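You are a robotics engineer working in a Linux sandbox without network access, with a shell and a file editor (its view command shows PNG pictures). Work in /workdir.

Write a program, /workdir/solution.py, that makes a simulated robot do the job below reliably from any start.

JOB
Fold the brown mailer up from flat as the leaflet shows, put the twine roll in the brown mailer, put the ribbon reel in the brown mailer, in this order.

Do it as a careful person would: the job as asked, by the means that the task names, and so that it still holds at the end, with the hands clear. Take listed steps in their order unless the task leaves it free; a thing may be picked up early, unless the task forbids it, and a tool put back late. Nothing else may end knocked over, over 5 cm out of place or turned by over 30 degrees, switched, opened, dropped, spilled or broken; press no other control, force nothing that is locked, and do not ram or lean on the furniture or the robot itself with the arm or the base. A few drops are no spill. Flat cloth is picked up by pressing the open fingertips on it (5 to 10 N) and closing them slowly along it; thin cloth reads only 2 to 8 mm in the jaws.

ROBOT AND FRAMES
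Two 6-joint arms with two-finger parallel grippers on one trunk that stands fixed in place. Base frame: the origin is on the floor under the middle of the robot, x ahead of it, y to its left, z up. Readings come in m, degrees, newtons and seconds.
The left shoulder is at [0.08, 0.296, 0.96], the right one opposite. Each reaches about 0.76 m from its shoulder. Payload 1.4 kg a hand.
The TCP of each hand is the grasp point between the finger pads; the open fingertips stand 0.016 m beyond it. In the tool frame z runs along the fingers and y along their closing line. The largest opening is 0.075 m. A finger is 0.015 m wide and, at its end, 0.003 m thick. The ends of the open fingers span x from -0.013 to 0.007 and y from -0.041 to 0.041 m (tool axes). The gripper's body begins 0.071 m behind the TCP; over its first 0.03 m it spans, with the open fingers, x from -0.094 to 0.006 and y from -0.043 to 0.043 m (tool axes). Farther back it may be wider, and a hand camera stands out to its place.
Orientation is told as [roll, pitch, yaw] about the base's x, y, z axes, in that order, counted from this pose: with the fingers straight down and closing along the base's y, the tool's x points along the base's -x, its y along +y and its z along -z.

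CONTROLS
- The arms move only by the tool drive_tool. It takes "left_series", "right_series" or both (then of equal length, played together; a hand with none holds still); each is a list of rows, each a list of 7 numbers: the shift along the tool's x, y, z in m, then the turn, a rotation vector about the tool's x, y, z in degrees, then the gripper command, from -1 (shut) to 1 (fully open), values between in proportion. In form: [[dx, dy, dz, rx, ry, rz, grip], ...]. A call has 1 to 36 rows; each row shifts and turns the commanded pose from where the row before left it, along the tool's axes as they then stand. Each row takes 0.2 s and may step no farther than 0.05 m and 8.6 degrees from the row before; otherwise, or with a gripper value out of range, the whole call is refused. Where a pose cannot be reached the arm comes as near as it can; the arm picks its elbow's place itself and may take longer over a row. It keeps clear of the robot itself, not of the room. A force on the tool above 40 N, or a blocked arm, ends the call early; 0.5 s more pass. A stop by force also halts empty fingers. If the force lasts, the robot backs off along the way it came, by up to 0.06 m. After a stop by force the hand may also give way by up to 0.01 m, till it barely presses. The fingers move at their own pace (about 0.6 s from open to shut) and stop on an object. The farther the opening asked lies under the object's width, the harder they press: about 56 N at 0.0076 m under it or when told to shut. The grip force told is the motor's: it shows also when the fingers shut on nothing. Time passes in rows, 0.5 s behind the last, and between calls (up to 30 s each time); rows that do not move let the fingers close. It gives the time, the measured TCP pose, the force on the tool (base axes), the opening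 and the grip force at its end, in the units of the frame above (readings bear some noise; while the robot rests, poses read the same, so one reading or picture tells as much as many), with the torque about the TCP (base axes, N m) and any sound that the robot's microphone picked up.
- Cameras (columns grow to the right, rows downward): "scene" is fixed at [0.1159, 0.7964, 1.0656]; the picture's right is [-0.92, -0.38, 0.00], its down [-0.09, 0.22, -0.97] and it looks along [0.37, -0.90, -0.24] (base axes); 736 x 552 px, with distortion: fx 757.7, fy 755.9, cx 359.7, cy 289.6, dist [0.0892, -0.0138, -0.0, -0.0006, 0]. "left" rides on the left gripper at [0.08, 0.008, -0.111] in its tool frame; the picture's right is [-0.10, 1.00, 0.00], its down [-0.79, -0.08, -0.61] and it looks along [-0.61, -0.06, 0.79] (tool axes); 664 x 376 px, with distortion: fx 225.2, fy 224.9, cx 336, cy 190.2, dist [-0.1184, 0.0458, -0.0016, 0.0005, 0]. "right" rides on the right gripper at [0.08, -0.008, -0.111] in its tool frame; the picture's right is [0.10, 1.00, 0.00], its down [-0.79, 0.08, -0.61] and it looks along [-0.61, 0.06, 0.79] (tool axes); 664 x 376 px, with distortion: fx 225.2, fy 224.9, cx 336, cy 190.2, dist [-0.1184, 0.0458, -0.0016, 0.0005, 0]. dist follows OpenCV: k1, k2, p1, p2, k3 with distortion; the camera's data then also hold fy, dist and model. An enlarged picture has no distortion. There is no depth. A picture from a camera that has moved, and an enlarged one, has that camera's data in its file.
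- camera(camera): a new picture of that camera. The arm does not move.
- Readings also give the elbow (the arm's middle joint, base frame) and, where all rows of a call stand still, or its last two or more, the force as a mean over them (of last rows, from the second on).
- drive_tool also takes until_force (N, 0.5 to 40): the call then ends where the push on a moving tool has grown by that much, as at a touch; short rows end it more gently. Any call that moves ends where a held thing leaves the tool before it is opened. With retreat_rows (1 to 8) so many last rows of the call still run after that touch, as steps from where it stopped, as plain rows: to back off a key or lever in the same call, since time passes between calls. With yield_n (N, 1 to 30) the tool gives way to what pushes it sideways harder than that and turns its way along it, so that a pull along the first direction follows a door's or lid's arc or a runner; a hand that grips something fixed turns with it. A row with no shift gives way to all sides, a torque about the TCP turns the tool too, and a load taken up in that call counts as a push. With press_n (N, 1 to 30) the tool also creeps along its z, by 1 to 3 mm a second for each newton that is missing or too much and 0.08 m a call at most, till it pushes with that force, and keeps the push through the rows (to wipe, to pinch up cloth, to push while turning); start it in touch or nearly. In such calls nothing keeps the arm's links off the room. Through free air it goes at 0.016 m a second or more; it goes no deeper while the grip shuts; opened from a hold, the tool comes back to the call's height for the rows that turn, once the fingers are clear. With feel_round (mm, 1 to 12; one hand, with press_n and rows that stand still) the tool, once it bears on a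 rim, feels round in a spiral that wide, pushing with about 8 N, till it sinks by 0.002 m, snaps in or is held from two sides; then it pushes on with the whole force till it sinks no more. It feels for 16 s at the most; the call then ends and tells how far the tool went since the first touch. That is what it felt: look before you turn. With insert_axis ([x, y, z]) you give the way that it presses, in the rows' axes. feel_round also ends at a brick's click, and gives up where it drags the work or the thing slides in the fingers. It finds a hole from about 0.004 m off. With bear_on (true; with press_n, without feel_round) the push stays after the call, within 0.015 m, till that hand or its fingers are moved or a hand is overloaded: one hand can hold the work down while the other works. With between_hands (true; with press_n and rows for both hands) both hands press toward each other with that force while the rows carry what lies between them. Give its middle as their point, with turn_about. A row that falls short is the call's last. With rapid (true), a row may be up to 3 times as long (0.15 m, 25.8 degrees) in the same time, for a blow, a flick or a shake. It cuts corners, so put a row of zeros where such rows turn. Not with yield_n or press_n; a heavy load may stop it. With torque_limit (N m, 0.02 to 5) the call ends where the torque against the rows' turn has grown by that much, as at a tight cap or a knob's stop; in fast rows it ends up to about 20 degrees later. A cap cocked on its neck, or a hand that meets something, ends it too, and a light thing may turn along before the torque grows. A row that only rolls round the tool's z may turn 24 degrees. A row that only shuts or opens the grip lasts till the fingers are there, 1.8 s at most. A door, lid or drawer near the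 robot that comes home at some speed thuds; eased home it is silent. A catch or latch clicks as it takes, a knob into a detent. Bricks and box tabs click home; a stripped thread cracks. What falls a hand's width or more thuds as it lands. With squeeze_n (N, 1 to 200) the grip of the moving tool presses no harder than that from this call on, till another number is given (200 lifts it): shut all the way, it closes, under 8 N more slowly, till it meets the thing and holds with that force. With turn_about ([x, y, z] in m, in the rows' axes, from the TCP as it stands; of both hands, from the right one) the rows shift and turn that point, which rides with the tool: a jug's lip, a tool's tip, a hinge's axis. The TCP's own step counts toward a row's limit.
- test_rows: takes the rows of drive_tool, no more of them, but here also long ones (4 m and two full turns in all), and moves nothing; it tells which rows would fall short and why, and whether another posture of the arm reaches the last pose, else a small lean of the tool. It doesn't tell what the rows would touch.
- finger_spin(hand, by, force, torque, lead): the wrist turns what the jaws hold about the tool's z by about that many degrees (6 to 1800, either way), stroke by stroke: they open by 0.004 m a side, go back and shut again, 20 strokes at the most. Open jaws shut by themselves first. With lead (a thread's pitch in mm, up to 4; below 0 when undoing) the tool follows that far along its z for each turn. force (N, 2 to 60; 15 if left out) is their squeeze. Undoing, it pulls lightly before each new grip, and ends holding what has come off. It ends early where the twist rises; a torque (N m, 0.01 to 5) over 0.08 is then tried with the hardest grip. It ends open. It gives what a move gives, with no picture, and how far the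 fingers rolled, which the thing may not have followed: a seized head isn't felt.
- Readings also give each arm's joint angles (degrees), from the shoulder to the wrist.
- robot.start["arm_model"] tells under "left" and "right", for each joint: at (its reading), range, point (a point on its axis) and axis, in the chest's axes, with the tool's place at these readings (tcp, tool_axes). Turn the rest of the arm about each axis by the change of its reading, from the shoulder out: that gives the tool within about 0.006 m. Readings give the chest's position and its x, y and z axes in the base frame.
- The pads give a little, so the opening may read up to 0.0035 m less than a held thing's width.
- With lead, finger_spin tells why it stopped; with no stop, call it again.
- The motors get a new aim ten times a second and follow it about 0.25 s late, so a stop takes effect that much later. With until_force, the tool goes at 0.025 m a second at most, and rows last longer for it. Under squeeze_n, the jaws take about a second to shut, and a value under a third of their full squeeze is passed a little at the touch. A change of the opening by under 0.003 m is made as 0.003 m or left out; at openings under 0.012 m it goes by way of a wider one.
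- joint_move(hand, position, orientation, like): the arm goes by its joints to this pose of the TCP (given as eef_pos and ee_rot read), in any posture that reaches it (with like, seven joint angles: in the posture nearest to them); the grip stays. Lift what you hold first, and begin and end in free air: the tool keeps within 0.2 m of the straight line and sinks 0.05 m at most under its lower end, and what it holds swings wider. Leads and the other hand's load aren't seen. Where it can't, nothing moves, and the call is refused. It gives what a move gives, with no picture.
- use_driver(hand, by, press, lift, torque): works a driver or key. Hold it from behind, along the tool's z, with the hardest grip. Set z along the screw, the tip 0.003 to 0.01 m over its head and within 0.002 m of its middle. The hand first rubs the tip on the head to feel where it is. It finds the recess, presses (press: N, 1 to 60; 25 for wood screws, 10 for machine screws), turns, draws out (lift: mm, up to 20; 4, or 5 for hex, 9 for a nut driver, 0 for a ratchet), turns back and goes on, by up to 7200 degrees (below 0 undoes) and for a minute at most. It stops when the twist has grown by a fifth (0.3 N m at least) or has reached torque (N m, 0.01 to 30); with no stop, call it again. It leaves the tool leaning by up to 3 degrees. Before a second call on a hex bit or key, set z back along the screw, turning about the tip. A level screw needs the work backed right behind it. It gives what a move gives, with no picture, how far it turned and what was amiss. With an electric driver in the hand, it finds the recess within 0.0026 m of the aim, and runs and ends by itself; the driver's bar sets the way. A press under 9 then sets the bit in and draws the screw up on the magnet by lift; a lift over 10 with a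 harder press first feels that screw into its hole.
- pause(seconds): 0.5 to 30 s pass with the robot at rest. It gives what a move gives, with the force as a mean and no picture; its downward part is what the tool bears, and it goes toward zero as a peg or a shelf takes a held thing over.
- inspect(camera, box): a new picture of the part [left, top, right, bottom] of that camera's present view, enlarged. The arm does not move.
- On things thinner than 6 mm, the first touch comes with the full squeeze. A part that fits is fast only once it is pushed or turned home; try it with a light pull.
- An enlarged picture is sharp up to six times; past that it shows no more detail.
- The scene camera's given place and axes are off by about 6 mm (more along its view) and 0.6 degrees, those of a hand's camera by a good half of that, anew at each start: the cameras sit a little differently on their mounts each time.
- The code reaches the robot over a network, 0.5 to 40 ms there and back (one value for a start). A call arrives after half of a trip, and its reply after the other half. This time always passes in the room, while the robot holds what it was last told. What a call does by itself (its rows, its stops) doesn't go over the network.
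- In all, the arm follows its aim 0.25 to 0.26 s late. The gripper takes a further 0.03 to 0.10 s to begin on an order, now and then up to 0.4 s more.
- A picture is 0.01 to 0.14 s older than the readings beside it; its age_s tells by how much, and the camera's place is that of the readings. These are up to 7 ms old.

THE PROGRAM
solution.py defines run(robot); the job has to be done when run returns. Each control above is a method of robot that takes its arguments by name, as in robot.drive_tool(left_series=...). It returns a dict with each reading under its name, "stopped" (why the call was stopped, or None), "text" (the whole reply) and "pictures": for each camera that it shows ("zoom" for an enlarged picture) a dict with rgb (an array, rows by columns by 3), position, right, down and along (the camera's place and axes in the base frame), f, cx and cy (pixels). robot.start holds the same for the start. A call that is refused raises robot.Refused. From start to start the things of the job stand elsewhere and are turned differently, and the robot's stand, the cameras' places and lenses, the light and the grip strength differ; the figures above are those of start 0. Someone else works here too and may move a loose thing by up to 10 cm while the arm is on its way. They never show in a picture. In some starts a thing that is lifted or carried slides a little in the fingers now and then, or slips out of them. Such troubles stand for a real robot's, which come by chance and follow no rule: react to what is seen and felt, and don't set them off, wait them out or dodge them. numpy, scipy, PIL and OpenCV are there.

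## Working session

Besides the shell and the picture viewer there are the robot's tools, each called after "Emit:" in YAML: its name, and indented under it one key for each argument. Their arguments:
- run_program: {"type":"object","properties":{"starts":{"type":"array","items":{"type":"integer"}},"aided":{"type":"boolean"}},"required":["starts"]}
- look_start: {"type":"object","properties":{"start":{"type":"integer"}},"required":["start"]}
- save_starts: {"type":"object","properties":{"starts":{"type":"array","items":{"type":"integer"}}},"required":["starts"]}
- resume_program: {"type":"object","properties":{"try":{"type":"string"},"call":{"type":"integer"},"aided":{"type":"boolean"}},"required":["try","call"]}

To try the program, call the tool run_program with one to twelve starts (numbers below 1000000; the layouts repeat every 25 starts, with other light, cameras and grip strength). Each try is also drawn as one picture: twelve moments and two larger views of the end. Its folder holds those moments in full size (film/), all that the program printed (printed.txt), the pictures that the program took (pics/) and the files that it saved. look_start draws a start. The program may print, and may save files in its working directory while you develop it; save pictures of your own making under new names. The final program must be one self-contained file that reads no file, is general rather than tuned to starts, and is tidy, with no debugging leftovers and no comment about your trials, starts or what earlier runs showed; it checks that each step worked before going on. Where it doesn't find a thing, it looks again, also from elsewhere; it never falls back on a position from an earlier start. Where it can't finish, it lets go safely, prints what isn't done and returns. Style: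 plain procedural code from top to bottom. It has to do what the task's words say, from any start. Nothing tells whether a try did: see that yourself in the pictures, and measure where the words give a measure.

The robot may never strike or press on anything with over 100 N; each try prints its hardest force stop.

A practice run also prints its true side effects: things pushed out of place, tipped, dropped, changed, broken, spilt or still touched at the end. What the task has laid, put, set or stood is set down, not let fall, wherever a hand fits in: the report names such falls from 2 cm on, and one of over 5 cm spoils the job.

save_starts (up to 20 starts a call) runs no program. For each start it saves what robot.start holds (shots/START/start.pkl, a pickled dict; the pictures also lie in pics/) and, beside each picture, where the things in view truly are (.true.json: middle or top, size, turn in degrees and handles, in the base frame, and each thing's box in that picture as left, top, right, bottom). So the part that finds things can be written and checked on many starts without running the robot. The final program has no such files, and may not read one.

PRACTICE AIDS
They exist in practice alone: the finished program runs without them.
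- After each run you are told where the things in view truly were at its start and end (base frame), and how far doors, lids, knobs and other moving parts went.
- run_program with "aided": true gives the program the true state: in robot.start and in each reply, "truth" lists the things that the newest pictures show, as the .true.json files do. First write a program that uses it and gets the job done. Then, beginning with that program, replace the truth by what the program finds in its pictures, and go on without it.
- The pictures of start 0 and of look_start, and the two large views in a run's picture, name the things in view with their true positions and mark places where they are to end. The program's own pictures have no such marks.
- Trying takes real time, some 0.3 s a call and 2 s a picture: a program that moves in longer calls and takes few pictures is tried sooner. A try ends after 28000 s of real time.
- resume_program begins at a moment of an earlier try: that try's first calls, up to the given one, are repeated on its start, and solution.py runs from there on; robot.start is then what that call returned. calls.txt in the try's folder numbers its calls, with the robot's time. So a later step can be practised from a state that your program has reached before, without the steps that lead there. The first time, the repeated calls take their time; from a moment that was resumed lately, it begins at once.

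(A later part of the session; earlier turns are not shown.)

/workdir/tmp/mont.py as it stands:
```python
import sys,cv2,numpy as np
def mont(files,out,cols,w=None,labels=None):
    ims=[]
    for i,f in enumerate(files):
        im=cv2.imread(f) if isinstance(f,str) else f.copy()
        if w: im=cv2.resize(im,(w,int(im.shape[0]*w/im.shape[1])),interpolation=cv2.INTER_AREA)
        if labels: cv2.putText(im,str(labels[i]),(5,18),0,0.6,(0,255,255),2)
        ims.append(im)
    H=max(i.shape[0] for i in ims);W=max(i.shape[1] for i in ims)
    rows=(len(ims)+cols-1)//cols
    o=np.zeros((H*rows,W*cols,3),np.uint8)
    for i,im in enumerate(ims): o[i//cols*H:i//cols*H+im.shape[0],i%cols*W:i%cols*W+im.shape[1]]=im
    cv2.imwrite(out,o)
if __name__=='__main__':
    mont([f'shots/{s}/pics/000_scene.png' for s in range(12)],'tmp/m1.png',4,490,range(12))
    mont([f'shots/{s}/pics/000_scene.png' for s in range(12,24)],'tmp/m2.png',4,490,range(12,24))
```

```bash
cd /workdir && cat src/c_find.py; cat tmp/lg.sh; cat tmp/t63.py; cat tmp/cd.py
```

```text
# ---------------------------------------------------------------- the table and the two things

THINGS = {'twine roll': (0.025, 0.038, 0.005), 'ribbon reel': (0.027, 0.020, 0)}
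OVERVIEWS = ((0.33, 0.28, -4), (0.36, 0.28, 28), (0.42, 0.12, 5), (0.42, 0.4, 15))


def ramp(v, low, high):
    return np.clip((v - low) / (high - low), 0, 1)


def prepare(pic):
    """Mark what the robot and the mailer cover in a picture."""
    mailer = silhouette(pic, panels(S['X'], S['folds']))
    pic['covered'] = np.maximum(pic['robot'], cv2.dilate(mailer, np.ones((7, 7))))
    return pic


def likeness(pic, name, places, gap):
    """From 0 to 1, how much the picture looks as if the thing stood at each of the places."""
    radius, height, rounding = THINGS[name]
    rim = A(*[(cos(a), sin(a), 0) for a in range(0, 360, 20)])
    foot = np.c_[places, np.full(len(places), TABLE)][:, None]
    behind = np.sum((pic['position'] - foot) * rim, 2) < radius
    level = foot + A(0, 0, 1) * np.where(behind, height - rounding, rounding)[..., None]
    points = np.stack([level + (radius - gap) * rim, level + (radius + gap) * rim,
                       foot + A(0, 0, height) + 0.45 * radius * rim], 1)
    q = project(pic, points.reshape(-1, 3)).reshape(*points.shape[:3], 2)
    seen = in_view(pic, points.reshape(-1, 3), 2).reshape(q.shape[:3]) & (sample(pic['covered'], q) < 0.5)
    red, yellow, light = (sample(pic[k], q).transpose(1, 0, 2) for k in ('red', 'yellow', 'light'))
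    light = np.log(light + 3)
    contrast = np.sqrt((red[0] - red[1]) ** 2 + (yellow[0] - yellow[1]) ** 2 + 0.04 * (light[0] - light[1]) ** 2)
    outline = ramp(contrast, 0.03, 0.1) * ramp(red[1], 0.04, 0) * ramp(yellow[1], 0.25, 0.18)
    if name == 'twine roll':
        top = ramp(red[2] + yellow[2], 0.15, 0.27) * ramp(red[2], 0.35, 0.28) * ramp(red[2], 0.03, 0.08)
    else:
        top = ramp(light[2] - np.median(light[1], 1)[:, None], -0.05, 0.15) * ramp(red[2], -0.025, 0)
        top *= ramp(yellow[2], 0.2, 0.15) * ramp(yellow[2], 0, 0.035)
    return np.prod([np.mean(valid * score, 1) / np.maximum(np.mean(valid, 1), 0.75)
                    for valid, score in ((seen[:, 0] & seen[:, 1], outline), (seen[:, 2], top))], 0)


def spot(pic, name, near=None):
    """How well the thing is seen, and where on the table."""
    places = GRID[::2, ::2].reshape(-1, 2)
    places = places[(np.abs(places[:, 0] - 0.48) < 0.3) & (np.abs(places[:, 1]) < 0.56)]
    if near is not None:
        places = places[np.linalg.norm(places - near, axis=1) < 0.15]
    coarse = likeness(pic, name, places, 0.008)
    steps = np.arange(-0.012, 0.0121, 0.001)
    around = places[np.argmax(coarse)] + np.stack(np.meshgrid(steps, steps), 2).reshape(-1, 2)
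    fine = likeness(pic, name, around, 0.004)
    return (coarse.max() + fine.max()) / 2, np.average(around, 0, np.maximum(fine - 0.85 * fine.max(), 0) + 1e-9)


def overview(h, x, y, lean):
    approach(h, (A(x, -SIDE[h] * y, 1), stance(0, 0, lean), 0))
    return prepare(look(h))


def find_thing(name, pics=()):
    """Note where a thing stands, looking from more and more places until it is plainly seen."""
    found = [spot(pic, name) for pic in pics]
    for view in OVERVIEWS[2 if pics else 0:]:
        for h in HANDS if name == 'twine roll' else HANDS[::-1]:
            if not any(score > 0.8 for score, _ in found):
                found.append(spot(overview(h, *view), name))
                retire(h)
    score, place = max(found, key=lambda sighting: sighting[0])
    print('found', name, np.round([f[0] for f in found], 2), place * 1000, titem(name))  # DEV
    S['at'][name] = place
    return score > 0.6


def area(shapes):
    """The cells of the grid under these outlines."""
    mask = np.zeros(GRID.shape[:2], np.uint8)
    for shape in shapes:
        cv2.fillPoly(mask, [np.round((shape[:, 1::-1] - GRID[0, 0, ::-1]) / CELL * 8).astype(np.int32)], 1, shift=3)
    return mask > 0


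def cell(places):
    index = np.round((places[..., :2] - GRID[0, 0]) / CELL).astype(int)
    return tuple(np.clip(index, 0, A(*GRID.shape[:2]).astype(int) - 1).T)


def footprint(X, folds):
    return [BLANK[name]['loops'][0] @ R.T + t for name, (R, t) in panels(X, folds).items()]


def distance_to(cells):
    return cv2.distanceTransform((~cells).astype(np.uint8), cv2.DIST_L2, 5) * CELL


def table_colours(pics):
    """The colours of the table's plane as most pictures show them, its brightness being 1."""
    views = []
    for pic in pics:
        covered, seen = from_above(pic, pic['covered'], 0)
        layers = np.array([from_above(pic, pic[k], 0)[0] for k in ('red', 'yellow', 'light')])
        seen &= covered < 0.5
        middle = seen & (np.abs(GRID[..., 0] - 0.48) < 0.14) & (np.abs(GRID[..., 1]) < 0.27)
        if middle.any():
            layers[2] /= np.median(layers[2][middle])
            views.append(np.where(seen, layers, np.inf))
    views = np.sort(views, 0)
    return np.take_along_axis(views, np.maximum(np.isfinite(views).sum(0) - 1, 0)[None] // 2, 0)[0]


def survey(pics):
    """Find the table's edges and the leaflet that stands at its back."""
    red, yellow, light = table_colours(pics)
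    x, y, seen = GRID[:, 0, 0], GRID[0, :, 1], np.isfinite(red)
    for place in S['at'].values():
        seen &= np.linalg.norm(GRID - place, axis=2) > 0.06
    foreign = seen & ((np.abs(red + 0.05) > 0.1) | (np.abs(yellow + 0.025) > 0.1))

    def share(cells, band, axis):
        return np.compress(band, cells, axis).sum(axis) / np.maximum(np.compress(band, seen, axis).sum(axis), 6)

    near = x[(x < 0.45) & (share(foreign, np.abs(y) < 0.25, 1) > 0.6)].max(initial=x[seen.any(1)][0])
    left = y[(y > 0.2) & (share(foreign, np.abs(x - near - 0.2) < 0.15, 0) > 0.7)].min(initial=0.6)
    floor = share(seen & (red > 0.3), np.abs(x - near - 0.06) < 0.04, 0) > 0.5
    right = y[(y < -0.15) & floor].max(initial=-1)
    right = right if right > -1 else min(place[1] for place in S['at'].values()) - 0.05
    white = seen & (light > 1.35) & (red + yellow > 0) & (GRID[..., 0] > near + 0.3) & (y > right) & (y < left)
    white = cv2.morphologyEx(white.astype(np.uint8), cv2.MORPH_OPEN, np.ones((2, 6))) > 0
    S['leaflet'] = np.maximum.accumulate(white, 0)
    S['edges'] = near, x[white.any(1)].min(initial=0.8), right, left


# ---------------------------------------------------------------- keeping track of the mailer

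def match(pic, X, folds):
    loose = {name: 10 for name, angle in folds.items() if angle and not name.endswith('ear')}
    return fit([pic], X, folds, loose, (10, 10, 1.5, 0.3, 0.3, 4), (16, 12, 8, 6, 4, 3, 3))


def merit(F):
    return F['hits'] * (1.5 - 0.5 / max(F['share'], 0.01))


def search_near(pic):
    """Poses within about 12 cm of the last known one whose outline covers the most card."""
    card, steps = (2 * pic['card'] - 1) * (1 - pic['robot']), np.arange(-0.12, 0.121, 0.024)
    poses = [flat_pose(S['X'][1][0] + dx, S['X'][1][1] + dy, yaw_of(S['X']) + turn)
             for dx in steps for dy in steps for turn in (-20, 0, 20)]
    return sorted(poses, key=lambda X: -np.sum(card * silhouette(pic, panels(X, S['folds']))))[:4]


def observe(h, *guesses):
    """Update the mailer's pose from a new picture, and note how its flaps are seen to stand.
    The guesses are other ways that they may stand. Tells how far it lay from where it was thought to be."""
    states = [{**S['folds'], **guess} for guess in ({}, *guesses)]
    for camera in (h, 'scene', OTHER[h]):
        pic = look(camera)
        best = max((match(pic, S['X'], folds) for folds in states), key=merit)
        if best['share'] < 0.7 and not S['pins']:
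            poses = search_near(pic) if S['folds'] else search_flat(pic, range(0, 360, 4))
            best = max([best] + [match(pic, X, folds) for X in poses for folds in states], key=merit)
        told(pic, best)  # DEV
        if best['share'] > 0.55 and best['hits'] > 40:
            moved = np.linalg.norm((best['X'][1] - S['X'][1])[:2])
            S['X'], S['seen'] = flat_pose(*best['X'][1][:2], yaw_of(best['X'])), best['folds']
            return moved
    raise Stuck('the mailer is no longer seen as it should stand')


def adopt(*flaps):
    """Take these flaps to stand as they were last seen. Gives the first one's angle."""
    S['folds'].update({flap: S['seen'][flap] for flap in flaps if flap in S['seen']})
    return S['folds'].get(flaps[0], 0)
#!/bin/bash
# lg.sh RUN FROM TO "starts" [exclude regex] [width]
for s in $4; do echo "=== $s"; sed -n "/MARK $2/,/MARK $3/p" runs/$1_start$s/log.txt | grep -v "^found\|^misfit\|MARK\|${5:-XXXX}" | sed 's/np.float64//; s/ t0//; s/|  |/|/; s/stopped in row//; s/the held thing left the tool.*/HELD/; s/  */ /g' | cut -c1-${6:-110} ; done
exec(open('tmp/cd.py').read())
S['X']=XE; h='right'; F=frame(h+' outer'); flip=False
base={'front':84,'back':91,'lid':3,'tuck':22,**{f'{k} {e} ear':90 for k in HANDS for e in ('front','back')},'left inner':15,'right inner':15}
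def show(tag,p,R,o,folds):
    c=clear(p,R,o,XE,{**base,**folds}); print(tag,{k:round(v[0]) for k,v in c.items() if v[0]<12 and k not in ('right outer','right top','right inner','base','table')})
for lean,along in ((26,0),(34,-8),(38,-10)):
  for tilt in (-8,-18,-28,-36):
    outer=2; crease=A(along,-53.1*cos(outer),1.5+53.1*sin(outer)); place=crease-2*A(0,-sin(tilt),cos(tilt))-1.5*A(0,cos(tilt),sin(tilt))
    show(f'roll {lean} {along} {tilt}',*tool_pose(F,place,stance(0,tilt,lean,flip),(1,-1.5,16)),3,{})
  for tilt,outer in ((-8,42),(-8,30)):
    crease=A(along,-53.1*cos(outer),1.5+53.1*sin(outer))
    show(f'lift {lean} {along} {tilt} {outer}',*tool_pose(F,crease,stance(0,tilt,lean,flip),(1,-1.5,16)),3,{})
for lean,along in ((28,-8),(33,-6),(36,-4)):
  for z,o in ((36,35),(21,26),(6,9),(16,32),(60,32),(90,32)):
    show(f'grip {lean} {along} {z}',*tool_pose(F,(along,3.5,z),stance(0,0,lean,flip),(1,0,16)),o,{})
  show(f'seat',*tool_pose(F,(along,19,53),stance(0,55,lean,flip),(1,0,16)),0,{})
exec(open('tmp/L.py').read())
from scipy.spatial import ConvexHull
D,_=pickle.load(open('runs/037_start9/back.pkl','rb')); S.update(D)
def lumps(opening):
    def block(xs,ys,zs): return [(x,y,z) for x in xs for y in ys for z in zs]
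    parts=[block((-94,6),(-44,44),(-71,-101)),block((-78,-10),(-34,34),(-101,-200)),block((-20,90),(-6,6),(-112,-128)),block((72,108),(-18,18),(-102,-138))]
    for s in (-1,1):
        lv=[block(xs,(s*opening/2,s*(opening/2+t)),(z,)) for xs,t,z in (((-10,1),3,16),((-33,3),11,-15),((-50,4),14,-26),((-90,5),18,-41),((-92,6),24,-71))]
        parts+=[a+b for a,b in zip(lv,lv[1:])]
    return [np.array(p,float) for p in parts]
_H={}
def hulls(o):
    o=round(o)
    if o not in _H: _H[o]=[ConvexHull(p).equations for p in lumps(o)]
    return _H[o]
PTS={}
for n,p in BLANK.items():
    l=(p['loops'][0][:,:2]*1000).astype(np.float32); lo,hi=l.min(0),l.max(0)
    g=[(u,v,1.5) for u in np.arange(lo[0],hi[0],4) for v in np.arange(lo[1],hi[1],4) if cv2.pointPolygonTest(l,(float(u),float(v)),False)>0]
    PTS[n]=np.vstack([np.array(g).reshape(-1,3)/1000,p['points']])
def dist(p,R,o,P):
    Q=(P-p)@R*1000
    d=np.min([(Q@e[:,:3].T+e[:,3]).max(1) for e in hulls(o)],0)-1.5
    return d
def clear(p,R,o,X,folds):
    T=panels(X,folds); out={}
    for n,(Rn,t) in T.items():
        d=dist(p,R,o,PTS[n]@Rn.T+t); i=d.argmin(); out[n]=(d[i],PTS[n][i]*1000)
    out['table']=(min((l@R.T)[:,2].min() for l in lumps(o))+(p[2]-TABLE)*1000,None)
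    return out
def hands_gap(a,b):
    (p,R,o),(q,Q,w)=a,b
    P=np.vstack([(l[:,None]*t+l[None]*(1-t)).reshape(-1,3) for l in lumps(w) for t in (.25,.5,1)])/1000@Q.T+q
    return dist(p,R,o,P).min()+1.5
XE=flat_pose(.42,0,-90); FE=(np.eye(3),XE[1])
```

```bash
cd /workdir && cp -r src src_056 && tmp/lg.sh 056 clamped right "10 21 14" "XXXX" 130 | head -220
```

```text
=== 10
 SEE27 right [434, 13] -93 d[2,0,-1] y0.0 229 0.98 F83 tuck19 B88 lid-1 ri18 li13
 (-101, (4.704942114518455)) w36 [-100. 7.] | B87 | M[-2,0,0] y-0 
 (-96, 24) w36 [-96. 23.] | ro5 rt3 ri22 | 
 (-76, 32) w30 [-78. 30.] | ro10 rt6 ri27 | M[-2,0,0] y-1 
 deep w24.8 d-0.8 x4.0 | ro22 rt3 ri19 | M[-4,-1,0] y-1 
 deep w16.4 d1.4 x4.0 | lbe91 ro25 | M[-4,-1,0] y-2 
 deep w13.6 d1.9 x4.5 | M[-5,-1,0] y-2 
 clamped w3.2 d3.7 | rt10 ri8 | r:[1,-44,24] f[-1,0,0]
 roll 22 48 w3.3 | ro23 rt13 | r:[2,-47,21] f[3,2,-1]
 roll 10 45 w3.9 | ro9 rt30 ri9 | M[-5,-1,-1] y-2 r:[2,-52,8] f[0,2,5]
 roll 6 32 w3.9 | ro2 rt50 | M[-5,-2,-1] y-2 r:[1,-51,3] f[0,1,1]
 roll 5 18 w3.5 | ro-0 rt68 ri6 | r:[0,-51,2] f[-3,1,4]
 roll 4 4 w3.1 | rt78 ri8 | r:[1,-50,2] f[-2,-1,7]
 roll 3 -8 w4.3 | rt72 ri16 | M[-4,2,1] y-0 t1 r:[8,-50,7] f[3,-8,7]
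 roll 3 -18 w5.9 | B89 lo4 ro2 rt66 ri24 | M[-16,9,4] y1 t3 r:[18,-37,15] f[-7,-17,15]
 lifted w3.6 | lfe96 lbe96 lo6 rt69 ri19 | M[-20,4,9] y-2 t6 r:[9,-34,31] f[1,-3,-5]
top | lfe95 lo1 rw1 rt40 ri16 | M[-19,3,-1] y-2 r:[7,-49,99] f[-1,-1,-4]
 SEE28 right [437, 12] -95 d[20,1,0] y-0.1 150 0.62 F82 tuck22 B89 lid1 ri17 li13 ro12 rt53/40
 (-62, (5.0)) w75 [-62. 6.] | ro8 | M[-20,-1,-1] y0 
 (-50, (5.0)) w75 [-49. 7.] | 
 (-44, 17) w75 [-41. 17.] | 
 (-36, 28) w75 [-38. 26.] | ro16 rt48 | 
 (-22, 37) w75 [-20. 46.] | ro23 rt74 ri28 | 
 (-2, 39) w75 [ 1. 48.] | ro19 rt95 ri34 | 
 (-2, 38) w57 [ 2. 44.] | ro11 rt101 | 
 (-2, 37) w43 [ 0. 38.] | ro5 rt106 | 
 (-2, 36) w37 [-6. 34.] | ro2 ri32 | 
 (-2, 34) w27 [-3. 36.] | rfe91 ro8 | 
 (-2, 24) w27 [ 0. 30.] | rfe93 ro6 rt114 | 
 (-2, 14) w24 [ 6. 20.] | rfe97 rbe94 rt129 | 
 (-2, 14) w19 [ 6. 20.] | rfe93 rbe92 ro0 | 
 down 4 w16.1 | r:[11,16,24] f[2,3,3]
 down 10 w13.1 | rt131 | r:[9,17,22] f[-1,2,9]
 down 18 w3.1 | rw-1 ri37 | r:[6,22,19] f[3,5,14]
closed 0 | rfe86 rbe89 ro8 rt77 ri19 | M[-19,-2,-1] y-1 
 SEE29 right [438, 28] -95 d[3,1,-1] y0.3 245 0.98 F84/92 tuck18 B91 lid-3 ri33/19 li13 ro11 rt64/77
 SEE30 right [437, 30] -95 d[1,0,-1] y0.6 249 0.96 F84/92 tuck18 B90 lid-2 ri28/19 li13 ro11 rt68/77
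 SEE31 right [437, 31] -95 d[0,0,-1] y0.6 256 0.97 F84/92 tuck18 B90 lid-2 ri27/19 li13 ro10 rt69/77
 (-62, (5.0)) w75 [-61. 5.] | 
 (-50, (5.0)) w75 [-50. 6.] | 
 (-44, 17) w75 [-47. 13.] | ro17 | 
 (-36, 28) w75 [-41. 20.] | ro27 | 
 (-22, 37) w75 [-21. 38.] | B90 rfe88 ro62 | 
 (-2, 39) w75 [-3. 40.] | ro89 rt74 | 
 (-2, 38) w53 [ 0. 40.] | lfe98 lbe98 rt70 | M[-4,-5,0] y-4 
 (-2, 37) w44 [-2. 32.] | ro82 rt78 | M[-4,-5,-1] y-4 
 (-2, 36) w33 [-3. 37.] | ro83 rt83 ri36 | M[-3,-3,0] y-3 
 (-2, 34) w26 [ 4. 48.] | lfe92 lbe93 lo3 ro85 rt73 ri63 | M[-9,12,3] y6 t3 
 (-2, 24) w26 [ 2. 41.] | lfe89 lbe90 lo2 rt71 ri71 | M[-8,15,0] y8 t1 
 (-2, 14) w25 [ 2. 13.] | F85 ro90 rt94 ri66 | M[-8,14,-1] y7 
 (-2, 14) w20 [ 1. 13.] | F82 rfe90 rt78 ri89 | M[-8,13,-1] y7 
 down 4 w18.1 | ri92 | r:[1,10,16] f[1,0,2]
 down 10 w10.7 | rt72 ri109 | r:[0,7,13] f[0,2,8]
 down 18 w10.0 | r:[-3,7,12] f[3,2,14]
closed 1 | lfe92 lbe92 rt80 ri99 | M[-8,11,-1] y5 
 SEE32 right [448, 35] -90 d[2,0,0] y0.0 194 1.03 F86 tuck19 B92 lid-0 ri95 li13 ro91 rt85/80
 on top | M[-2,0,-1] y-0 r:[-10,20,53] f[0,-1,5]
 seat 8 | rt83 ri96 | r:[-10,18,51] f[-3,-1,8]
 seat 16 | rt95 ri84 | M[-3,-1,-1] y-0 r:[-11,17,46] f[1,0,16]
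seated | 
clamp wall w8.8 | F88 ri86 | r:[-10,4,9] f[4,3,14]
unpin | lbe87 | 
=== 21
 SEE28 right [430, -15] -91 d[2,0,0] y0.7 238 1.0 F85/81 tuck24 B91/87 lid-7 ri17 li16
 (-101, (5.388446238151075)) w37 [-102. 6.] | M[-2,0,0] y-1 
 (-96, 24) w37 [-97. 23.] | ro4 rt2 ri19 | 
 (-76, 32) w31 [-78. 29.] | ro9 rt5 ri26 | 
 deep w25.2 d-1.5 x4.0 | ro21 rt3 ri18 | M[-3,0,0] y-1 t1 
 deep w14.0 d1.4 x4.0 | ro24 | 
 deep w14.0 d1.6 x4.5 | 
 clamped w2.8 d3.3 | ro29 rt10 ri2 | M[-3,0,0] y-1 r:[-1,-42,28] f[0,-1,1]
 roll 22 48 w3.1 | ro26 rt13 ri4 | r:[0,-47,24] f[-1,1,2]
 roll 10 45 w4.2 | ro10 rt32 ri6 | M[-3,0,-1] y-1 r:[-1,-51,10] f[3,1,1]
 roll 6 32 w4.8 | ro2 rt53 | r:[-1,-51,4] f[4,-1,0]
 roll 5 18 w3.4 | ro-0 rt66 | r:[-1,-53,2] f[-1,-1,6]
 roll 4 4 w3.1 | rt78 ri9 | r:[-1,-53,3] f[-1,0,6]
 roll 3 -8 w3.1 | rt88 ri10 | r:[-1,-52,4] f[-4,-4,8]
 roll 3 -18 w3.1 | rt96 ri12 | r:[-1,-51,5] f[-1,-2,8]
 lifted w2.8 | rw-2 ro30 rt62 ri7 | M[-3,0,0] y-1 t1 r:[0,-43,35] f[1,-3,-1]
top | rt55 ri12 | M[-3,-1,0] y-1 r:[3,-47,99] f[3,0,-4]
 SEE29 right [430, -14] -92 d[3,1,-1] y0.3 238 0.99 F85/81 tuck22 B89 lid-5 ri16/12 li16 ro13 rt52/55
 (-62, (5.0)) w75 [-61. 6.] | ro12 | M[-3,-1,0] y-0 
 (-50, (5.0)) w75 [-51. 6.] | 
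 (-44, 17) w75 [-45. 15.] | ro17 | 
 (-36, 28) w75 [-38. 25.] | ro30 | M[-3,-1,0] y-0 t1 
 (-22, 37) w75 [-24. 38.] | ro54 | 
 (-2, 39) w75 [-2. 41.] | ro87 | 
 (-2, 38) w66 [-4. 34.] | ro82 | 
 (-2, 37) w43 [-0. 36.] | ro89 rt71 ri20 | 
 (-2, 36) w34 [ 0. 38.] | rt81 ri32 | M[-3,-1,0] y-0 
 (-2, 34) w27 [-1. 38.] | rfe90 ri58 | M[-3,-1,-1] y-0 
 (-2, 24) w24 [-0. 24.] | ri76 | 
 (-2, 14) w24 [-0. 7.] | rt80 ri84 | M[-3,-1,0] y-0 
CUT 2 (right hand): HELD
CUT 11 (left hand): the arm was blocked; the commanded pose []
 (-2, 14) w17 [ 3. 10.] | lbe91 rt74 ri98 | M[-7,6,3] y-1 t3 
 down 4 w9.2 | lbe89 rt71 ri109 | M[-4,0,0] y-0 r:[-12,4,8] f[-4,-2,2]
 down 10 w8.7 | M[-4,-1,0] y-0 r:[-13,3,7] f[1,2,6]
 down 18 w8.7 | M[-4,-1,-1] y-0 r:[-15,2,5] f[2,2,11]
closed 0 | lfe94 rfe86 ro52 rt53 ri62 | M[-2,0,1] y-0 t1 
 SEE30 right [431, -15] -91 d[2,0,0] y0.0 197 0.99 F84/81 tuck22 B88 lid-3 ri66/62 li16 ro52 rt47/53
 SEE31 right [431, -15] -91 d[2,0,0] y0.3 199 1.02 F84/81 tuck22 B88 lid-3 ri67/62 li16 ro52 rt49/53
 (-62, (12.0)) w75 [-63. 13.] | M[-2,0,0] y-0 t1 
 (-50, (12.0)) w75 [-51. 13.] | 
 (-44, 17) w75 [-44. 17.] | 
 (-36, 28) w75 [-31. 32.] | 
 (-22, 37) w75 [-16. 43.] | ro69 | 
 (-2, 39) w75 [ 1. 41.] | lbe95 ro81 | M[-10,-10,1] y-8 t1 
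 (-2, 38) w52 [ 1. 39.] | lfe96 rfe88 | M[-11,-12,1] y-9 t1 
 (-2, 37) w43 [-2. 34.] | rfe97 ro69 | M[-11,-10,0] y-8 t1 
CUT 5 (right hand): HELD
 (-2, 36) w35 [ 2. 43.] | B89 ro79 rt49 ri67 | M[-12,-7,0] y-6 
 (-2, 34) w26 [-2. 57.] | lfe87 lbe87 lo3 rfe87 rt14 ri110 | M[-5,8,4] y4 t3 
 (-2, 24) w26 [-2. 51.] | lfe84 lbe85 ro81 | M[-6,11,1] y6 t1 
CUT 3 (right hand): HELD
CUT 11 (left hand): the arm was blocked; the commanded pose []
 (-2, 14) w24 [-0. 19.] | lfe81 lbe83 lo1 rfe89 ro89 rt66 ri99 | M[-8,21,3] y7 t3 
 (-2, 14) w20 [-4. 7.] | rt69 ri106 | M[-7,12,0] y7 t1 
 down 4 w9.5 | ri111 | M[-6,9,0] y5 t1 r:[-11,5,10] f[-3,-2,2]
 down 10 w9.2 | M[-6,8,0] y5 t1 r:[-13,4,9] f[1,1,7]
 down 18 w9.0 | M[-6,8,0] y5 r:[-15,3,7] f[0,1,15]
closed 0 | rfe88 ro52 rt42 ri66 | M[-5,9,0] y6 
 SEE32 right [439, -12] -85 d[3,-1,-1] y0.4 201 1.01 F86/81 tuck23 B90 lid-2 ri66 li16 ro53 rt46/42
unpin | B74 | M[-2,1,-1] y-0 
Stopped, because the tab of the right wall is not in its slot. Not done: fold the mailer, put the twine roll in the mailer, put th
=== 14
 SEE29 right [457, 11] -98 d[3,0,-2] y0.3 224 0.95 F84 tuck29 B89 lid-5 ri16 li16
 (-101, (5.735999940703891)) w36 [-103. 6.] | M[-3,0,-1] y-0 
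 (-96, 24) w36 [-98. 24.] | ro6 rt3 ri20 | M[-3,0,0] y-0 
 (-76, 32) w30 [-80. 29.] | ro10 rt6 ri25 | 
 deep w24.5 d-3.4 x4.0 | ro24 rt3 ri17 | M[-3,1,0] y-0 
 deep w14.5 d0.3 x4.0 | ro26 | 
 deep w14.5 d0.4 x5.4 | 
 clamped w3.1 d3.0 | ro25 rt10 ri8 | r:[0,-46,21] f[0,-1,1]
 roll 22 48 w2.9 | ro23 rt13 | r:[1,-50,19] f[3,2,0]
 roll 10 45 w2.9 | ro11 rt28 | M[-3,0,-1] y-0 r:[0,-54,6] f[0,1,4]
 roll 6 32 w2.9 | ro3 rt49 | r:[-2,-53,0] f[3,0,4]
 roll 5 18 w2.7 | ro-0 rt65 | r:[-2,-53,-1] f[0,-2,6]
 roll 4 4 w2.7 | rt76 ri9 | r:[-2,-53,0] f[0,-1,4]
 roll 3 -8 w2.7 | rt86 ri12 | r:[-2,-52,1] f[-3,-3,6]
 roll 3 -18 w2.9 | rt92 ri15 | r:[-2,-51,2] f[-5,-4,7]
 lifted w2.7 | ro31 rt62 ri6 | M[-3,0,0] y-0 r:[-1,-43,32] f[1,-1,-3]
top | rt52 ri14 | r:[4,-49,98] f[1,-1,-2]
 SEE30 right [457, 9] -98 d[4,0,-2] y-0.4 195 0.84 F84 tuck31 B90 lid-7 ri16 li16 ro12 rt52
 (-62, (5.0)) w75 [-64. 5.] | ro12 | M[-4,0,-1] y0 
 (-50, (5.0)) w75 [-52. 5.] | 
 (-44, 17) w75 [-46. 13.] | ro18 | M[-4,0,0] y0 
 (-36, 28) w75 [-40. 23.] | ro30 | 
 (-22, 37) w75 [-22. 39.] | rbe86 ro58 | 
 (-2, 39) w75 [-3. 42.] | rbe89 ro84 | 
 (-2, 38) w60 [-4. 36.] | ro82 | 
 (-2, 37) w46 [-1. 36.] | ro86 rt64 ri18 | M[-4,0,0] y-1 
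 (-2, 36) w35 [ 2. 38.] | ro90 rt79 ri23 | M[-4,0,-1] y-1 
 (-2, 34) w26 [ 1. 39.] | rfe93 rt86 ri46 | 
 (-2, 24) w26 [ 0. 25.] | rfe91 ri64 | 
 (-2, 14) w23 [-0. 6.] | rfe89 ro89 ri80 | 
CUT 2 (right hand): HELD
CUT 12 (left hand): the arm was blocked; the commanded pose []
 (-2, 14) w18 [5. 9.] | lbe92 rt77 ri93 | M[-7,4,2] y-2 t3 
 down 4 w9.2 | lbe90 rt70 ri110 | M[-7,0,0] y-1 r:[-9,7,9] f[2,2,1]
 down 10 w8.7 | r:[-10,6,8] f[3,6,6]
 down 18 w8.7 | M[-5,-1,0] y0 r:[-13,5,6] f[2,4,15]
closed 0 | ri109 | M[-4,0,0] y0 
 SEE31 right [457, 10] -98 d[3,0,-1] y0.2 182 0.91 F84 tuck29 B88 lid-4 ri66 li16 ro53 rt46/51
 SEE32 right [457, 10] -98 d[3,0,-2] y0.2 185 0.92 F84 tuck28 B88 lid-4 ri67/64 li16 ro53 rt48/51
 (-62, (12.0)) w75 [-63. 12.] | rfe87 rbe84 ro51 rt51 ri64 | M[-3,0,0] y-0 
 (-50, (12.0)) w75 [-50. 14.] | M[-3,0,0] y-1 
 (-44, 17) w75 [-42. 17.] | 
 (-36, 28) w75 [-31. 32.] | 
 (-22, 37) w75 [-17. 45.] | rbe87 ro68 | M[-3,-1,0] y-1 t1 
 (-2, 39) w75 [ 0. 44.] | rfe89 rbe89 ro89 | M[-3,-1,0] y-1 
 (-2, 38) w52 [ 1. 39.] | lbe95 ro82 | M[-8,-7,0] y-5 t1 
 (-2, 37) w43 [-4. 30.] | lfe97 rfe94 rbe87 ro68 ri66 | M[-9,-9,0] y-6 
 (-2, 36) w35 [ 1. 41.] | lfe95 rbe88 ro81 rt45 ri67 | M[-10,-7,-1] y-5 
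 (-2, 34) w27 [ 3. 32.] | rfe89 ro87 rt64 ri85 | 
 (-2, 24) w27 [-5. 17.] | rw-2 ro89 rt76 ri94 | 
 (-2, 14) w24 [-0. 8.] | 
 (-2, 14) w18 [3. 8.] | F86 lbe94 ri95 | M[-8,-6,-1] y-4 
 down 4 w9.5 | lfe93 rt72 ri108 | M[-7,-4,0] y-3 r:[-6,8,10] f[3,4,-1]
 down 10 w9.0 | M[-6,-4,-1] y-3 r:[-6,6,9] f[2,4,5]
 down 18 w9.0 | r:[-9,6,7] f[1,3,14]
closed 0 | lfe92 lbe92 rt74 ri105 | M[-4,-4,0] y-2 
 SEE33 right [454, 11] -100 d[3,1,-1] y-0.0 170 0.9 F83/86 tuck30 B90 lid-7 ri95 li16 ro91 rt85/75
 on top | rt81 ri98 | M[-3,-1,-1] y0 r:[-11,19,51] f[-1,-2,6] heard: click
 seat 8 | rt83 ri96 | r:[-11,18,49] f[-1,0,8]
 seat 16 | rt95 ri84 | r:[-14,15,44] f[0,1,15]
seated | 
clamp wall w8.8 | F88 ri86 | M[-2,-1,0] y0 r:[-7,2,13] f[0,1,18]
unpin | lbe88 | 
```

```bash
cd /workdir && tmp/lg.sh 056 front back "2 18 19 21 4" "press\|XXXX" 120 | cut -c1-120 | head -150
```

```text
=== 2
ajar tuck (0, 0, 1) 13
 SEE9 left [390, -80] -6 d[-4,1,-2] y0.0 156 0.99 F86/82
 top 66.4 57.4 | tuck43 | M[5,3,0] y-0 l:[1,19,-1] f[7,-5,20]
cracked 66.4 | tuck16 | M[4,-1,0] y-0 
 SEE10 left [391, -80] -5 d[-3,2,-2] y0.4 150 1.01 F85/81 tuck16
 top 62.2 45.6 | tuck54 | l:[1,16,-2] f[-7,4,17]
cracked 62.2 | tuck26 | M[3,-11,0] y1 
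 SEE11 left [389, -88] -5 d[-4,2,-2] y-0.3 146 0.99 F84/81 tuck27
hold | F78 | M[4,-2,-1] y0 r:[1,58,0] f[0,1,20]
 under | l:[1,-189,6] f[-8,-4,-4]
 swing 23 158 | B11 lid10 tuck36 | l:[-2,-153,57] f[-3,-4,-1]
 swing 45 142 | B18 lid36 tuck28 | l:[-3,-109,95] f[-10,-6,-2]
 swing 65 140 | lid61 | l:[0,-65,124] f[0,-2,-1]
 swing 85 140 | lid81 | l:[1,-18,138] f[1,-2,0]
 swing 100 135 | B15 lid95 | l:[0,19,136] f[3,-3,1]
 swing 96 95 | B6 lid109 tuck36 | l:[-2,16,112] f[-6,3,3]
 swing 96 50 | B0 lid132 tuck27 | l:[-4,18,76] f[3,1,5]
 over | F76 B6 lid141 tuck5 lw-6 rw-6 | l:[-7,37,60] f[2,-6,12]
raised | B3 lid86 tuck13 lw-1 rw-1 | l:[0,-69,57] f[0,2,-3]
unpin | M[4,-1,-1] y0 
 SEE12 right [390, -92] -5 d[-2,-2,0] y0.0 168 0.79 F76 tuck27/13 B59/3 lid-8/85
hold | F74 | M[2,2,-1] y-0 r:[1,58,-1] f[0,1,21]
 under | l:[0,-190,4] f[-1,-1,-2]
 swing 23 158 | l:[-2,-148,59] f[-4,-1,-1]
 swing 45 142 | l:[2,-103,99] f[0,-1,-2]
 swing 65 140 | l:[2,-63,126] f[0,0,-3]
 swing 85 140 | B6 lid97 | l:[2,-15,141] f[1,-1,-1]
 swing 100 135 | lid100 | l:[2,22,136] f[4,-3,-1]
 swing 96 95 | B-0 lid86 tuck34 | l:[1,23,126] f[0,1,6]
 swing 96 50 | lid70 tuck110 | l:[2,19,86] f[8,-1,10]
 over | lid30 | l:[6,30,11] f[2,0,1]
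raised | lid19 tuck47 | l:[-1,-67,58] f[-6,2,-4]
unpin | B3 lid42 | 
 SEE13 right [391, -91] -5 d[-1,-1,-1] y-0.1 176 0.81 F74 tuck27 B86/3 lid-9
=== 18
ajar tuck (0, 0, 0) 14
 SEE9 right [406, 10] 178 d[6,1,-2] y0.4 136 0.86 F88/81
 top 67.3 46.0 | tuck16 | r:[-3,23,-5] f[-5,-4,17]
cracked 67.3 | M[-6,-3,0] y-0 
 SEE10 right [406, 10] 177 d[5,3,-2] y0.1 136 0.84 F88/81 tuck15
 top 64.5 49.5 | tuck57 | M[-4,-2,0] y-0 r:[-3,20,-3] f[3,-3,15]
cracked 64.5 | tuck26 | M[-4,-8,0] y-0 
 SEE11 right [406, 15] 177 d[4,3,-2] y0.0 129 0.81 F88/81 tuck28
hold | F77 | M[-4,-3,-1] y-0 l:[-1,59,0] f[2,1,20]
 under | r:[-2,-190,4] f[2,-1,-1]
 swing 23 158 | B11 lid10 tuck35 | r:[1,-154,55] f[6,-7,-5]
 swing 45 142 | B16 lid38 tuck30 | r:[3,-109,96] f[2,-4,0]
 swing 65 140 | lid63 | r:[-1,-64,126] f[1,-2,0]
 swing 85 140 | B15 lid83 | r:[-2,-18,135] f[2,-2,-3]
 swing 100 135 | B14 lid97 | r:[-2,19,135] f[-2,-1,1]
 swing 96 95 | B5 lid110 tuck37 | r:[0,14,110] f[-1,0,3]
 swing 96 50 | B0 lid133 tuck28 | r:[2,18,74] f[0,2,5]
 over | F72 B5 lid142 tuck13 lw-7 rw-7 | r:[3,36,59] f[-4,-8,14]
raised | B2 lid86 tuck18 lw-1 rw-1 | r:[-2,-70,55] f[1,1,-3]
unpin | M[-6,-2,-1] y-0 
 SEE12 left [412, 22] 178 d[0,-5,-1] y0.1 162 0.76 F76/72 tuck28/18 B70/2 lid-13/85
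=== 19
ajar tuck (0, 0, 1) 14
 SEE9 left [398, 25] 5 d[-2,2,-3] y-0.1 157 1.01 F84/81
 top 65.6 52.8 | tuck15 | M[2,-3,0] y0 l:[1,20,-3] f[4,-6,18]
cracked 65.6 | M[2,-6,0] y0 
 SEE10 left [399, 23] 5 d[-1,3,-2] y0.1 152 1.01 F83 tuck16
 top 62.4 42.4 | tuck46 | M[2,-9,0] y-0 l:[1,18,-4] f[0,-3,12]
cracked 62.4 | tuck24 | M[0,-15,0] y-0 
 SEE11 left [398, 11] 5 d[-2,4,-2] y-0.1 151 1.0 F83/80 tuck26
hold | F76 | M[2,-4,-1] y0 r:[3,60,-3] f[1,1,17]
 under | l:[1,-189,7] f[-2,-1,-1]
 swing 23 158 | B11 lid10 tuck33 | l:[-2,-153,58] f[-3,-5,-1]
 swing 45 142 | B29 lid21 tuck25 | l:[-3,-110,99] f[-5,-6,-1]
 swing 65 140 | B36 lid40 | l:[-4,-66,127] f[2,-2,1]
 swing 85 140 | B54 lid44 | l:[-4,-17,141] f[-1,-3,-1]
 swing 100 135 | B69 | l:[-4,20,142] f[2,-2,2]
 swing 96 95 | B74 lid41 | l:[-3,13,111] f[0,-1,4]
 swing 96 50 | B88 lid37 | l:[-5,16,79] f[2,-1,6]
 over | B131 lid-20 tuck44 | l:[-5,34,38] f[-2,-4,8]
raised | B76 lid-0 tuck25 | l:[3,-71,56] f[1,1,-2]
unpin | 
 SEE12 right [399, 6] 6 d[-2,-2,-2] y0.5 204 0.99 F79/75 tuck27 B75 lid-0
=== 21
ajar tuck (0, 0, 0) 14
 SEE11 right [404, -20] 176 d[3,3,-2] y0.2 161 1.01 F84/81
 top 66.9 50.1 | tuck13 | M[-3,0,0] y-0 r:[-2,25,-3] f[-4,-5,19]
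cracked 66.9 | M[-3,-2,0] y-1 
 SEE12 right [405, -23] 176 d[2,4,-1] y0.8 154 1.01 F83 tuck13
 top 60.8 43.7 | tuck45 | M[-2,-7,0] y-1 r:[-3,15,-3] f[-6,-6,15]
cracked 60.8 | tuck24 | M[-2,-16,0] y-1 
 SEE13 right [405, -11] 175 d[2,4,-2] y0.5 151 1.01 F82 tuck25
hold | F77 | M[-2,-4,-1] y-0 l:[-1,60,-2] f[-1,1,20]
 under | r:[-2,-189,6] f[3,-3,-3]
 swing 23 158 | B11 lid10 tuck31 | r:[2,-153,55] f[2,-5,-2]
 swing 45 142 | B33 lid15 tuck24 | r:[3,-109,100] f[2,-5,1]
 swing 65 140 | B54 | r:[3,-65,133] f[2,-3,2]
 swing 85 140 | B74 | r:[3,-14,149] f[1,-3,1]
 swing 100 135 | B90 lid12 | r:[0,20,137] f[-4,-3,2]
 swing 96 95 | lid9 | r:[0,8,99] f[0,0,3]
 swing 96 50 | B94 lid5 | r:[-1,5,55] f[-5,-3,3]
 over | B128 lid-11 tuck19 | r:[-1,32,38] f[-3,-8,12]
raised | B74 lid-1 | M[-2,-5,-1] y-0 r:[-1,-71,56] f[-1,3,0]
unpin | F75 | M[-2,-4,-1] y-0 
 SEE14 left [405, -5] 175 d[3,-1,-2] y-0.1 218 1.0 F75 tuck24/19 B76/74 lid-6/-1
=== 4
```

```bash
cd /workdir && ls runs/056_start10 | head -80 | tr '\n' ' '; tmp/lg.sh 056 left ribbo "10" XXXX 140; tmp/lg.sh 056 ready room "4 18" XXXX 140; cat tmp/zm.py
```

```text
ajar.pkl back.pkl calls.txt clamped.pkl ears.pkl film film.png front.pkl left.pkl log.txt pics printed.txt ready.pkl ribbo.pkl right.pkl room.pkl solution.py station.pkl turned.pkl twine.pkl v001.pkl v002.pkl v003.pkl v004.pkl v005.pkl v006.pkl v007.pkl v008.pkl v009.pkl v010.pkl v011.pkl v012.pkl v013.pkl v014.pkl v015.pkl v016.pkl v017.pkl v018.pkl v019.pkl v020.pkl v021.pkl v022.pkl v023.pkl v024.pkl v025.pkl v026.pkl v027.pkl v028.pkl v029.pkl v030.pkl v031.pkl v032.pkl v033.pkl v034.pkl v035.pkl v036.pkl v037.pkl v038.pkl v039.pkl v040.pkl v041.pkl === 10
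 SEE38 left [454, 30] -91 d[1,1,-1] y1.0 276 0.99 F87/89 tuck14 B91 lid-4 ri95/85 li95/84 ro92 rt86/94 lo90 lt85/95
sight twine roll 1.0 [586.88 284.72] true[588, 283, 19] tilt0
gripped twine roll w48.8 true[588, 282, 19] tilt0 | l:[4,-2,28] f[0,0,1]
over box w48.8 true[446, 67, 89] tilt0 | l:[-4,37,98] f[1,0,0]
set down w48.8 true[459, 65, 22] tilt0 | l:[9,36,31] f[-2,1,2]
put true[459, 65, 22] tilt0 | 
 SEE40 right [453, 30] -91 d[1,0,-1] y1.0 238 1.0 F83/89 tuck15 B93 lid-6/-3 ri95/85 li95/84 ro91 rt85/94 lo92 lt86/95
sight ribbon reel 1.0 [ 588.62 -186.96] true[586, -186, 10] tilt0
gripped ribbon reel w52.7 true[586, -185, 10] tilt0 | r:[2,1,11] f[1,0,2]
over box w52.7 true[440, 4, 82] tilt0 | r:[-11,-26,84] f[-6,-7,0]
set down w52.7 true[446, 7, 14] tilt0 | r:[-4,-24,15] f[-1,0,0]
put true[446, 9, 13] tilt0 | M[-3,1,-1] y-1 
=== 4
aside twine roll [0.63 0.26] [0.65 0.3 ] [0.057, 0.068, 0.076]
sight twine roll 0.99 [638.99 266.44] true[645, 262, 19] tilt0
gripped twine roll w0.0 true[735, 297, 19] tilt0 | l:[0,0,24] f[-1,0,-1]
sight twine roll 0.93 [726.54 301.09] true[735, 297, 19] tilt0
 !! reach left [-0. 81. -0. 68. 90. -0.] [0.69 0.3 0.88]
CUT None ['n: row 8 (row 8: the arm is stretched; short by 0.004 m and 0.0 degrees)']
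REFUSED it found no way there; nothing moved
CUT None ['n: row 1 (row 1: the arm is stretched; short by 0.026 m and 4.0 degrees)']
sight twine roll 0.84 [748.63 304.16] true[735, 297, 19] tilt0
 !! reach left [-0. 85. -8. 68. 90. -0.] [0.71 0.3 0.88]
CUT None ['n: row 1 (row 1: the arm is stretched; short by 0.01 m and 1.0 degrees)']
REFUSED it found no way there; nothing moved
CUT None ['n: row 1 (row 1: the arm is stretched; short by 0.028 m and 2.0 degrees)']
sight twine roll 0.87 [748.17 303.88] true[735, 297, 19] tilt0
 !! reach left [ -0. 94. -10. 58. 90. -0.] [0.73 0.3 0.82]
CUT None ['n: row 1 (row 1: the arm is stretched; short by 0.029 m and 1.0 degrees)']
sight twine roll 0.96 [726.89 303.2 ] true[735, 297, 19] tilt0
 !! reach left [-0. 81. -0. 68. 90. -0.] [0.69 0.3 0.88]
CUT None ['n: row 7 (row 7: the arm is stretched; short by 0.008 m and 0.0 degrees)']
REFUSED it found no way there; nothing moved
CUT None ['n: row 1 (row 1: the arm is stretched; short by 0.033 m and 0.0 degrees)']
sight twine roll 0.88 [748.08 304.46] true[735, 297, 19] tilt0
 !! reach left [-0. 85. -8. 68. 90. -0.] [0.71 0.3 0.88]
CUT None ['n: row 1 (row 1: the arm is stretched; short by 0.017 m and 2.0 degrees)']
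REFUSED it found no way there; nothing moved
CUT None ['n: row 1 (row 1: the arm is stretched; short by 0.029 m and 0.0 degrees)']
sight twine roll 0.91 [744.57 304.42] true[735, 297, 19] tilt0
 !! reach left [ -0. 94. -10. 58. 90. -0.] [0.73 0.3 0.82]
CUT None ['n: row 1 (row 1: the arm is stretched; short by 0.02 m and 0.0 degrees)']
sight twine roll 0.99 [727.27 304.32] true[735, 297, 19] tilt0
 !! reach left [-0. 81. -1. 68. 90. -0.] [0.69 0.3 0.88]
CUT None ['n: row 6 (row 6: the arm is stretched; short by 0.006 m and 0.0 degrees)']
REFUSED it found no way there; nothing moved
CUT None ['n: row 1 (row 1: the arm is stretched; short by 0.027 m and 4.0 degrees)']
sight twine roll 0.92 [742.7 303.24] true[735, 297, 19] tilt0
 !! reach left [ -0. 94. -10. 59. 90. -0.] [0.73 0.3 0.82]
CUT None ['n: row 1 (row 1: the arm is stretched; short by 0.017 m and 0.0 degrees)']
Stopped, because the twine roll could not be picked up. Not done: fold the mailer, put the twine roll in the mailer, put the ribbon reel in 
=== 18
aside ribbon reel [ 0.5 -0.1] [ 0.59 -0.18] [0.059, 0.056, 0.056]
sight ribbon reel 1.0 [ 504.27 -104.85] true[507, -105, 10] tilt0
gripped ribbon reel w0.0 true[595, -138, 10] tilt0 | r:[-1,0,12] f[0,0,-1]
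sight ribbon reel 1.0 [ 590.01 -137.77] true[595, -138, 10] tilt0
sight ribbon reel 1.0 [ 592.35 -140.98] true[595, -138, 10] tilt0
gripped ribbon reel w52.7 true[595, -137, 10] tilt0 | r:[-1,1,12] f[0,1,0]
sight ribbon reel 1.0 [ 588.72 -180.97] true[593, -179, 10] tilt0
import sys,glob,cv2,numpy as np
sys.path.insert(0,'/workdir/tmp')
from mont import mont
run=sys.argv[1] if len(sys.argv)>1 and sys.argv[1]!='-' else sorted(glob.glob('/workdir/runs/*'),key=lambda s:int(s.split('/')[-1].split('_')[0]))[-1]
if not run.startswith('/'): run=glob.glob(f'/workdir/runs/{run}*')[0]
pat=sys.argv[2] if len(sys.argv)>2 else '*'
cols=int(sys.argv[3]) if len(sys.argv)>3 else 4
w=int(sys.argv[4]) if len(sys.argv)>4 else 490
f=[x for x in sorted(glob.glob(f'{run}/pics/{pat}.png')) if '/000_' not in x] if '/' not in pat else sorted(glob.glob(f'{run}/{pat}.png'))
if len(sys.argv)>5: f=eval('f['+sys.argv[5]+']')
ims=[]
for x in f:
    im=cv2.imread(x).astype(float); g=np.log(0.45)/np.log(max(im.mean(),10)/255); ims.append((255*(im/255)**min(g,1)).astype(np.uint8))
mont(ims,'/workdir/tmp/m1.png',cols,w,[x.split('/')[-1][:-4] for x in f]); print(run,len(f))
```

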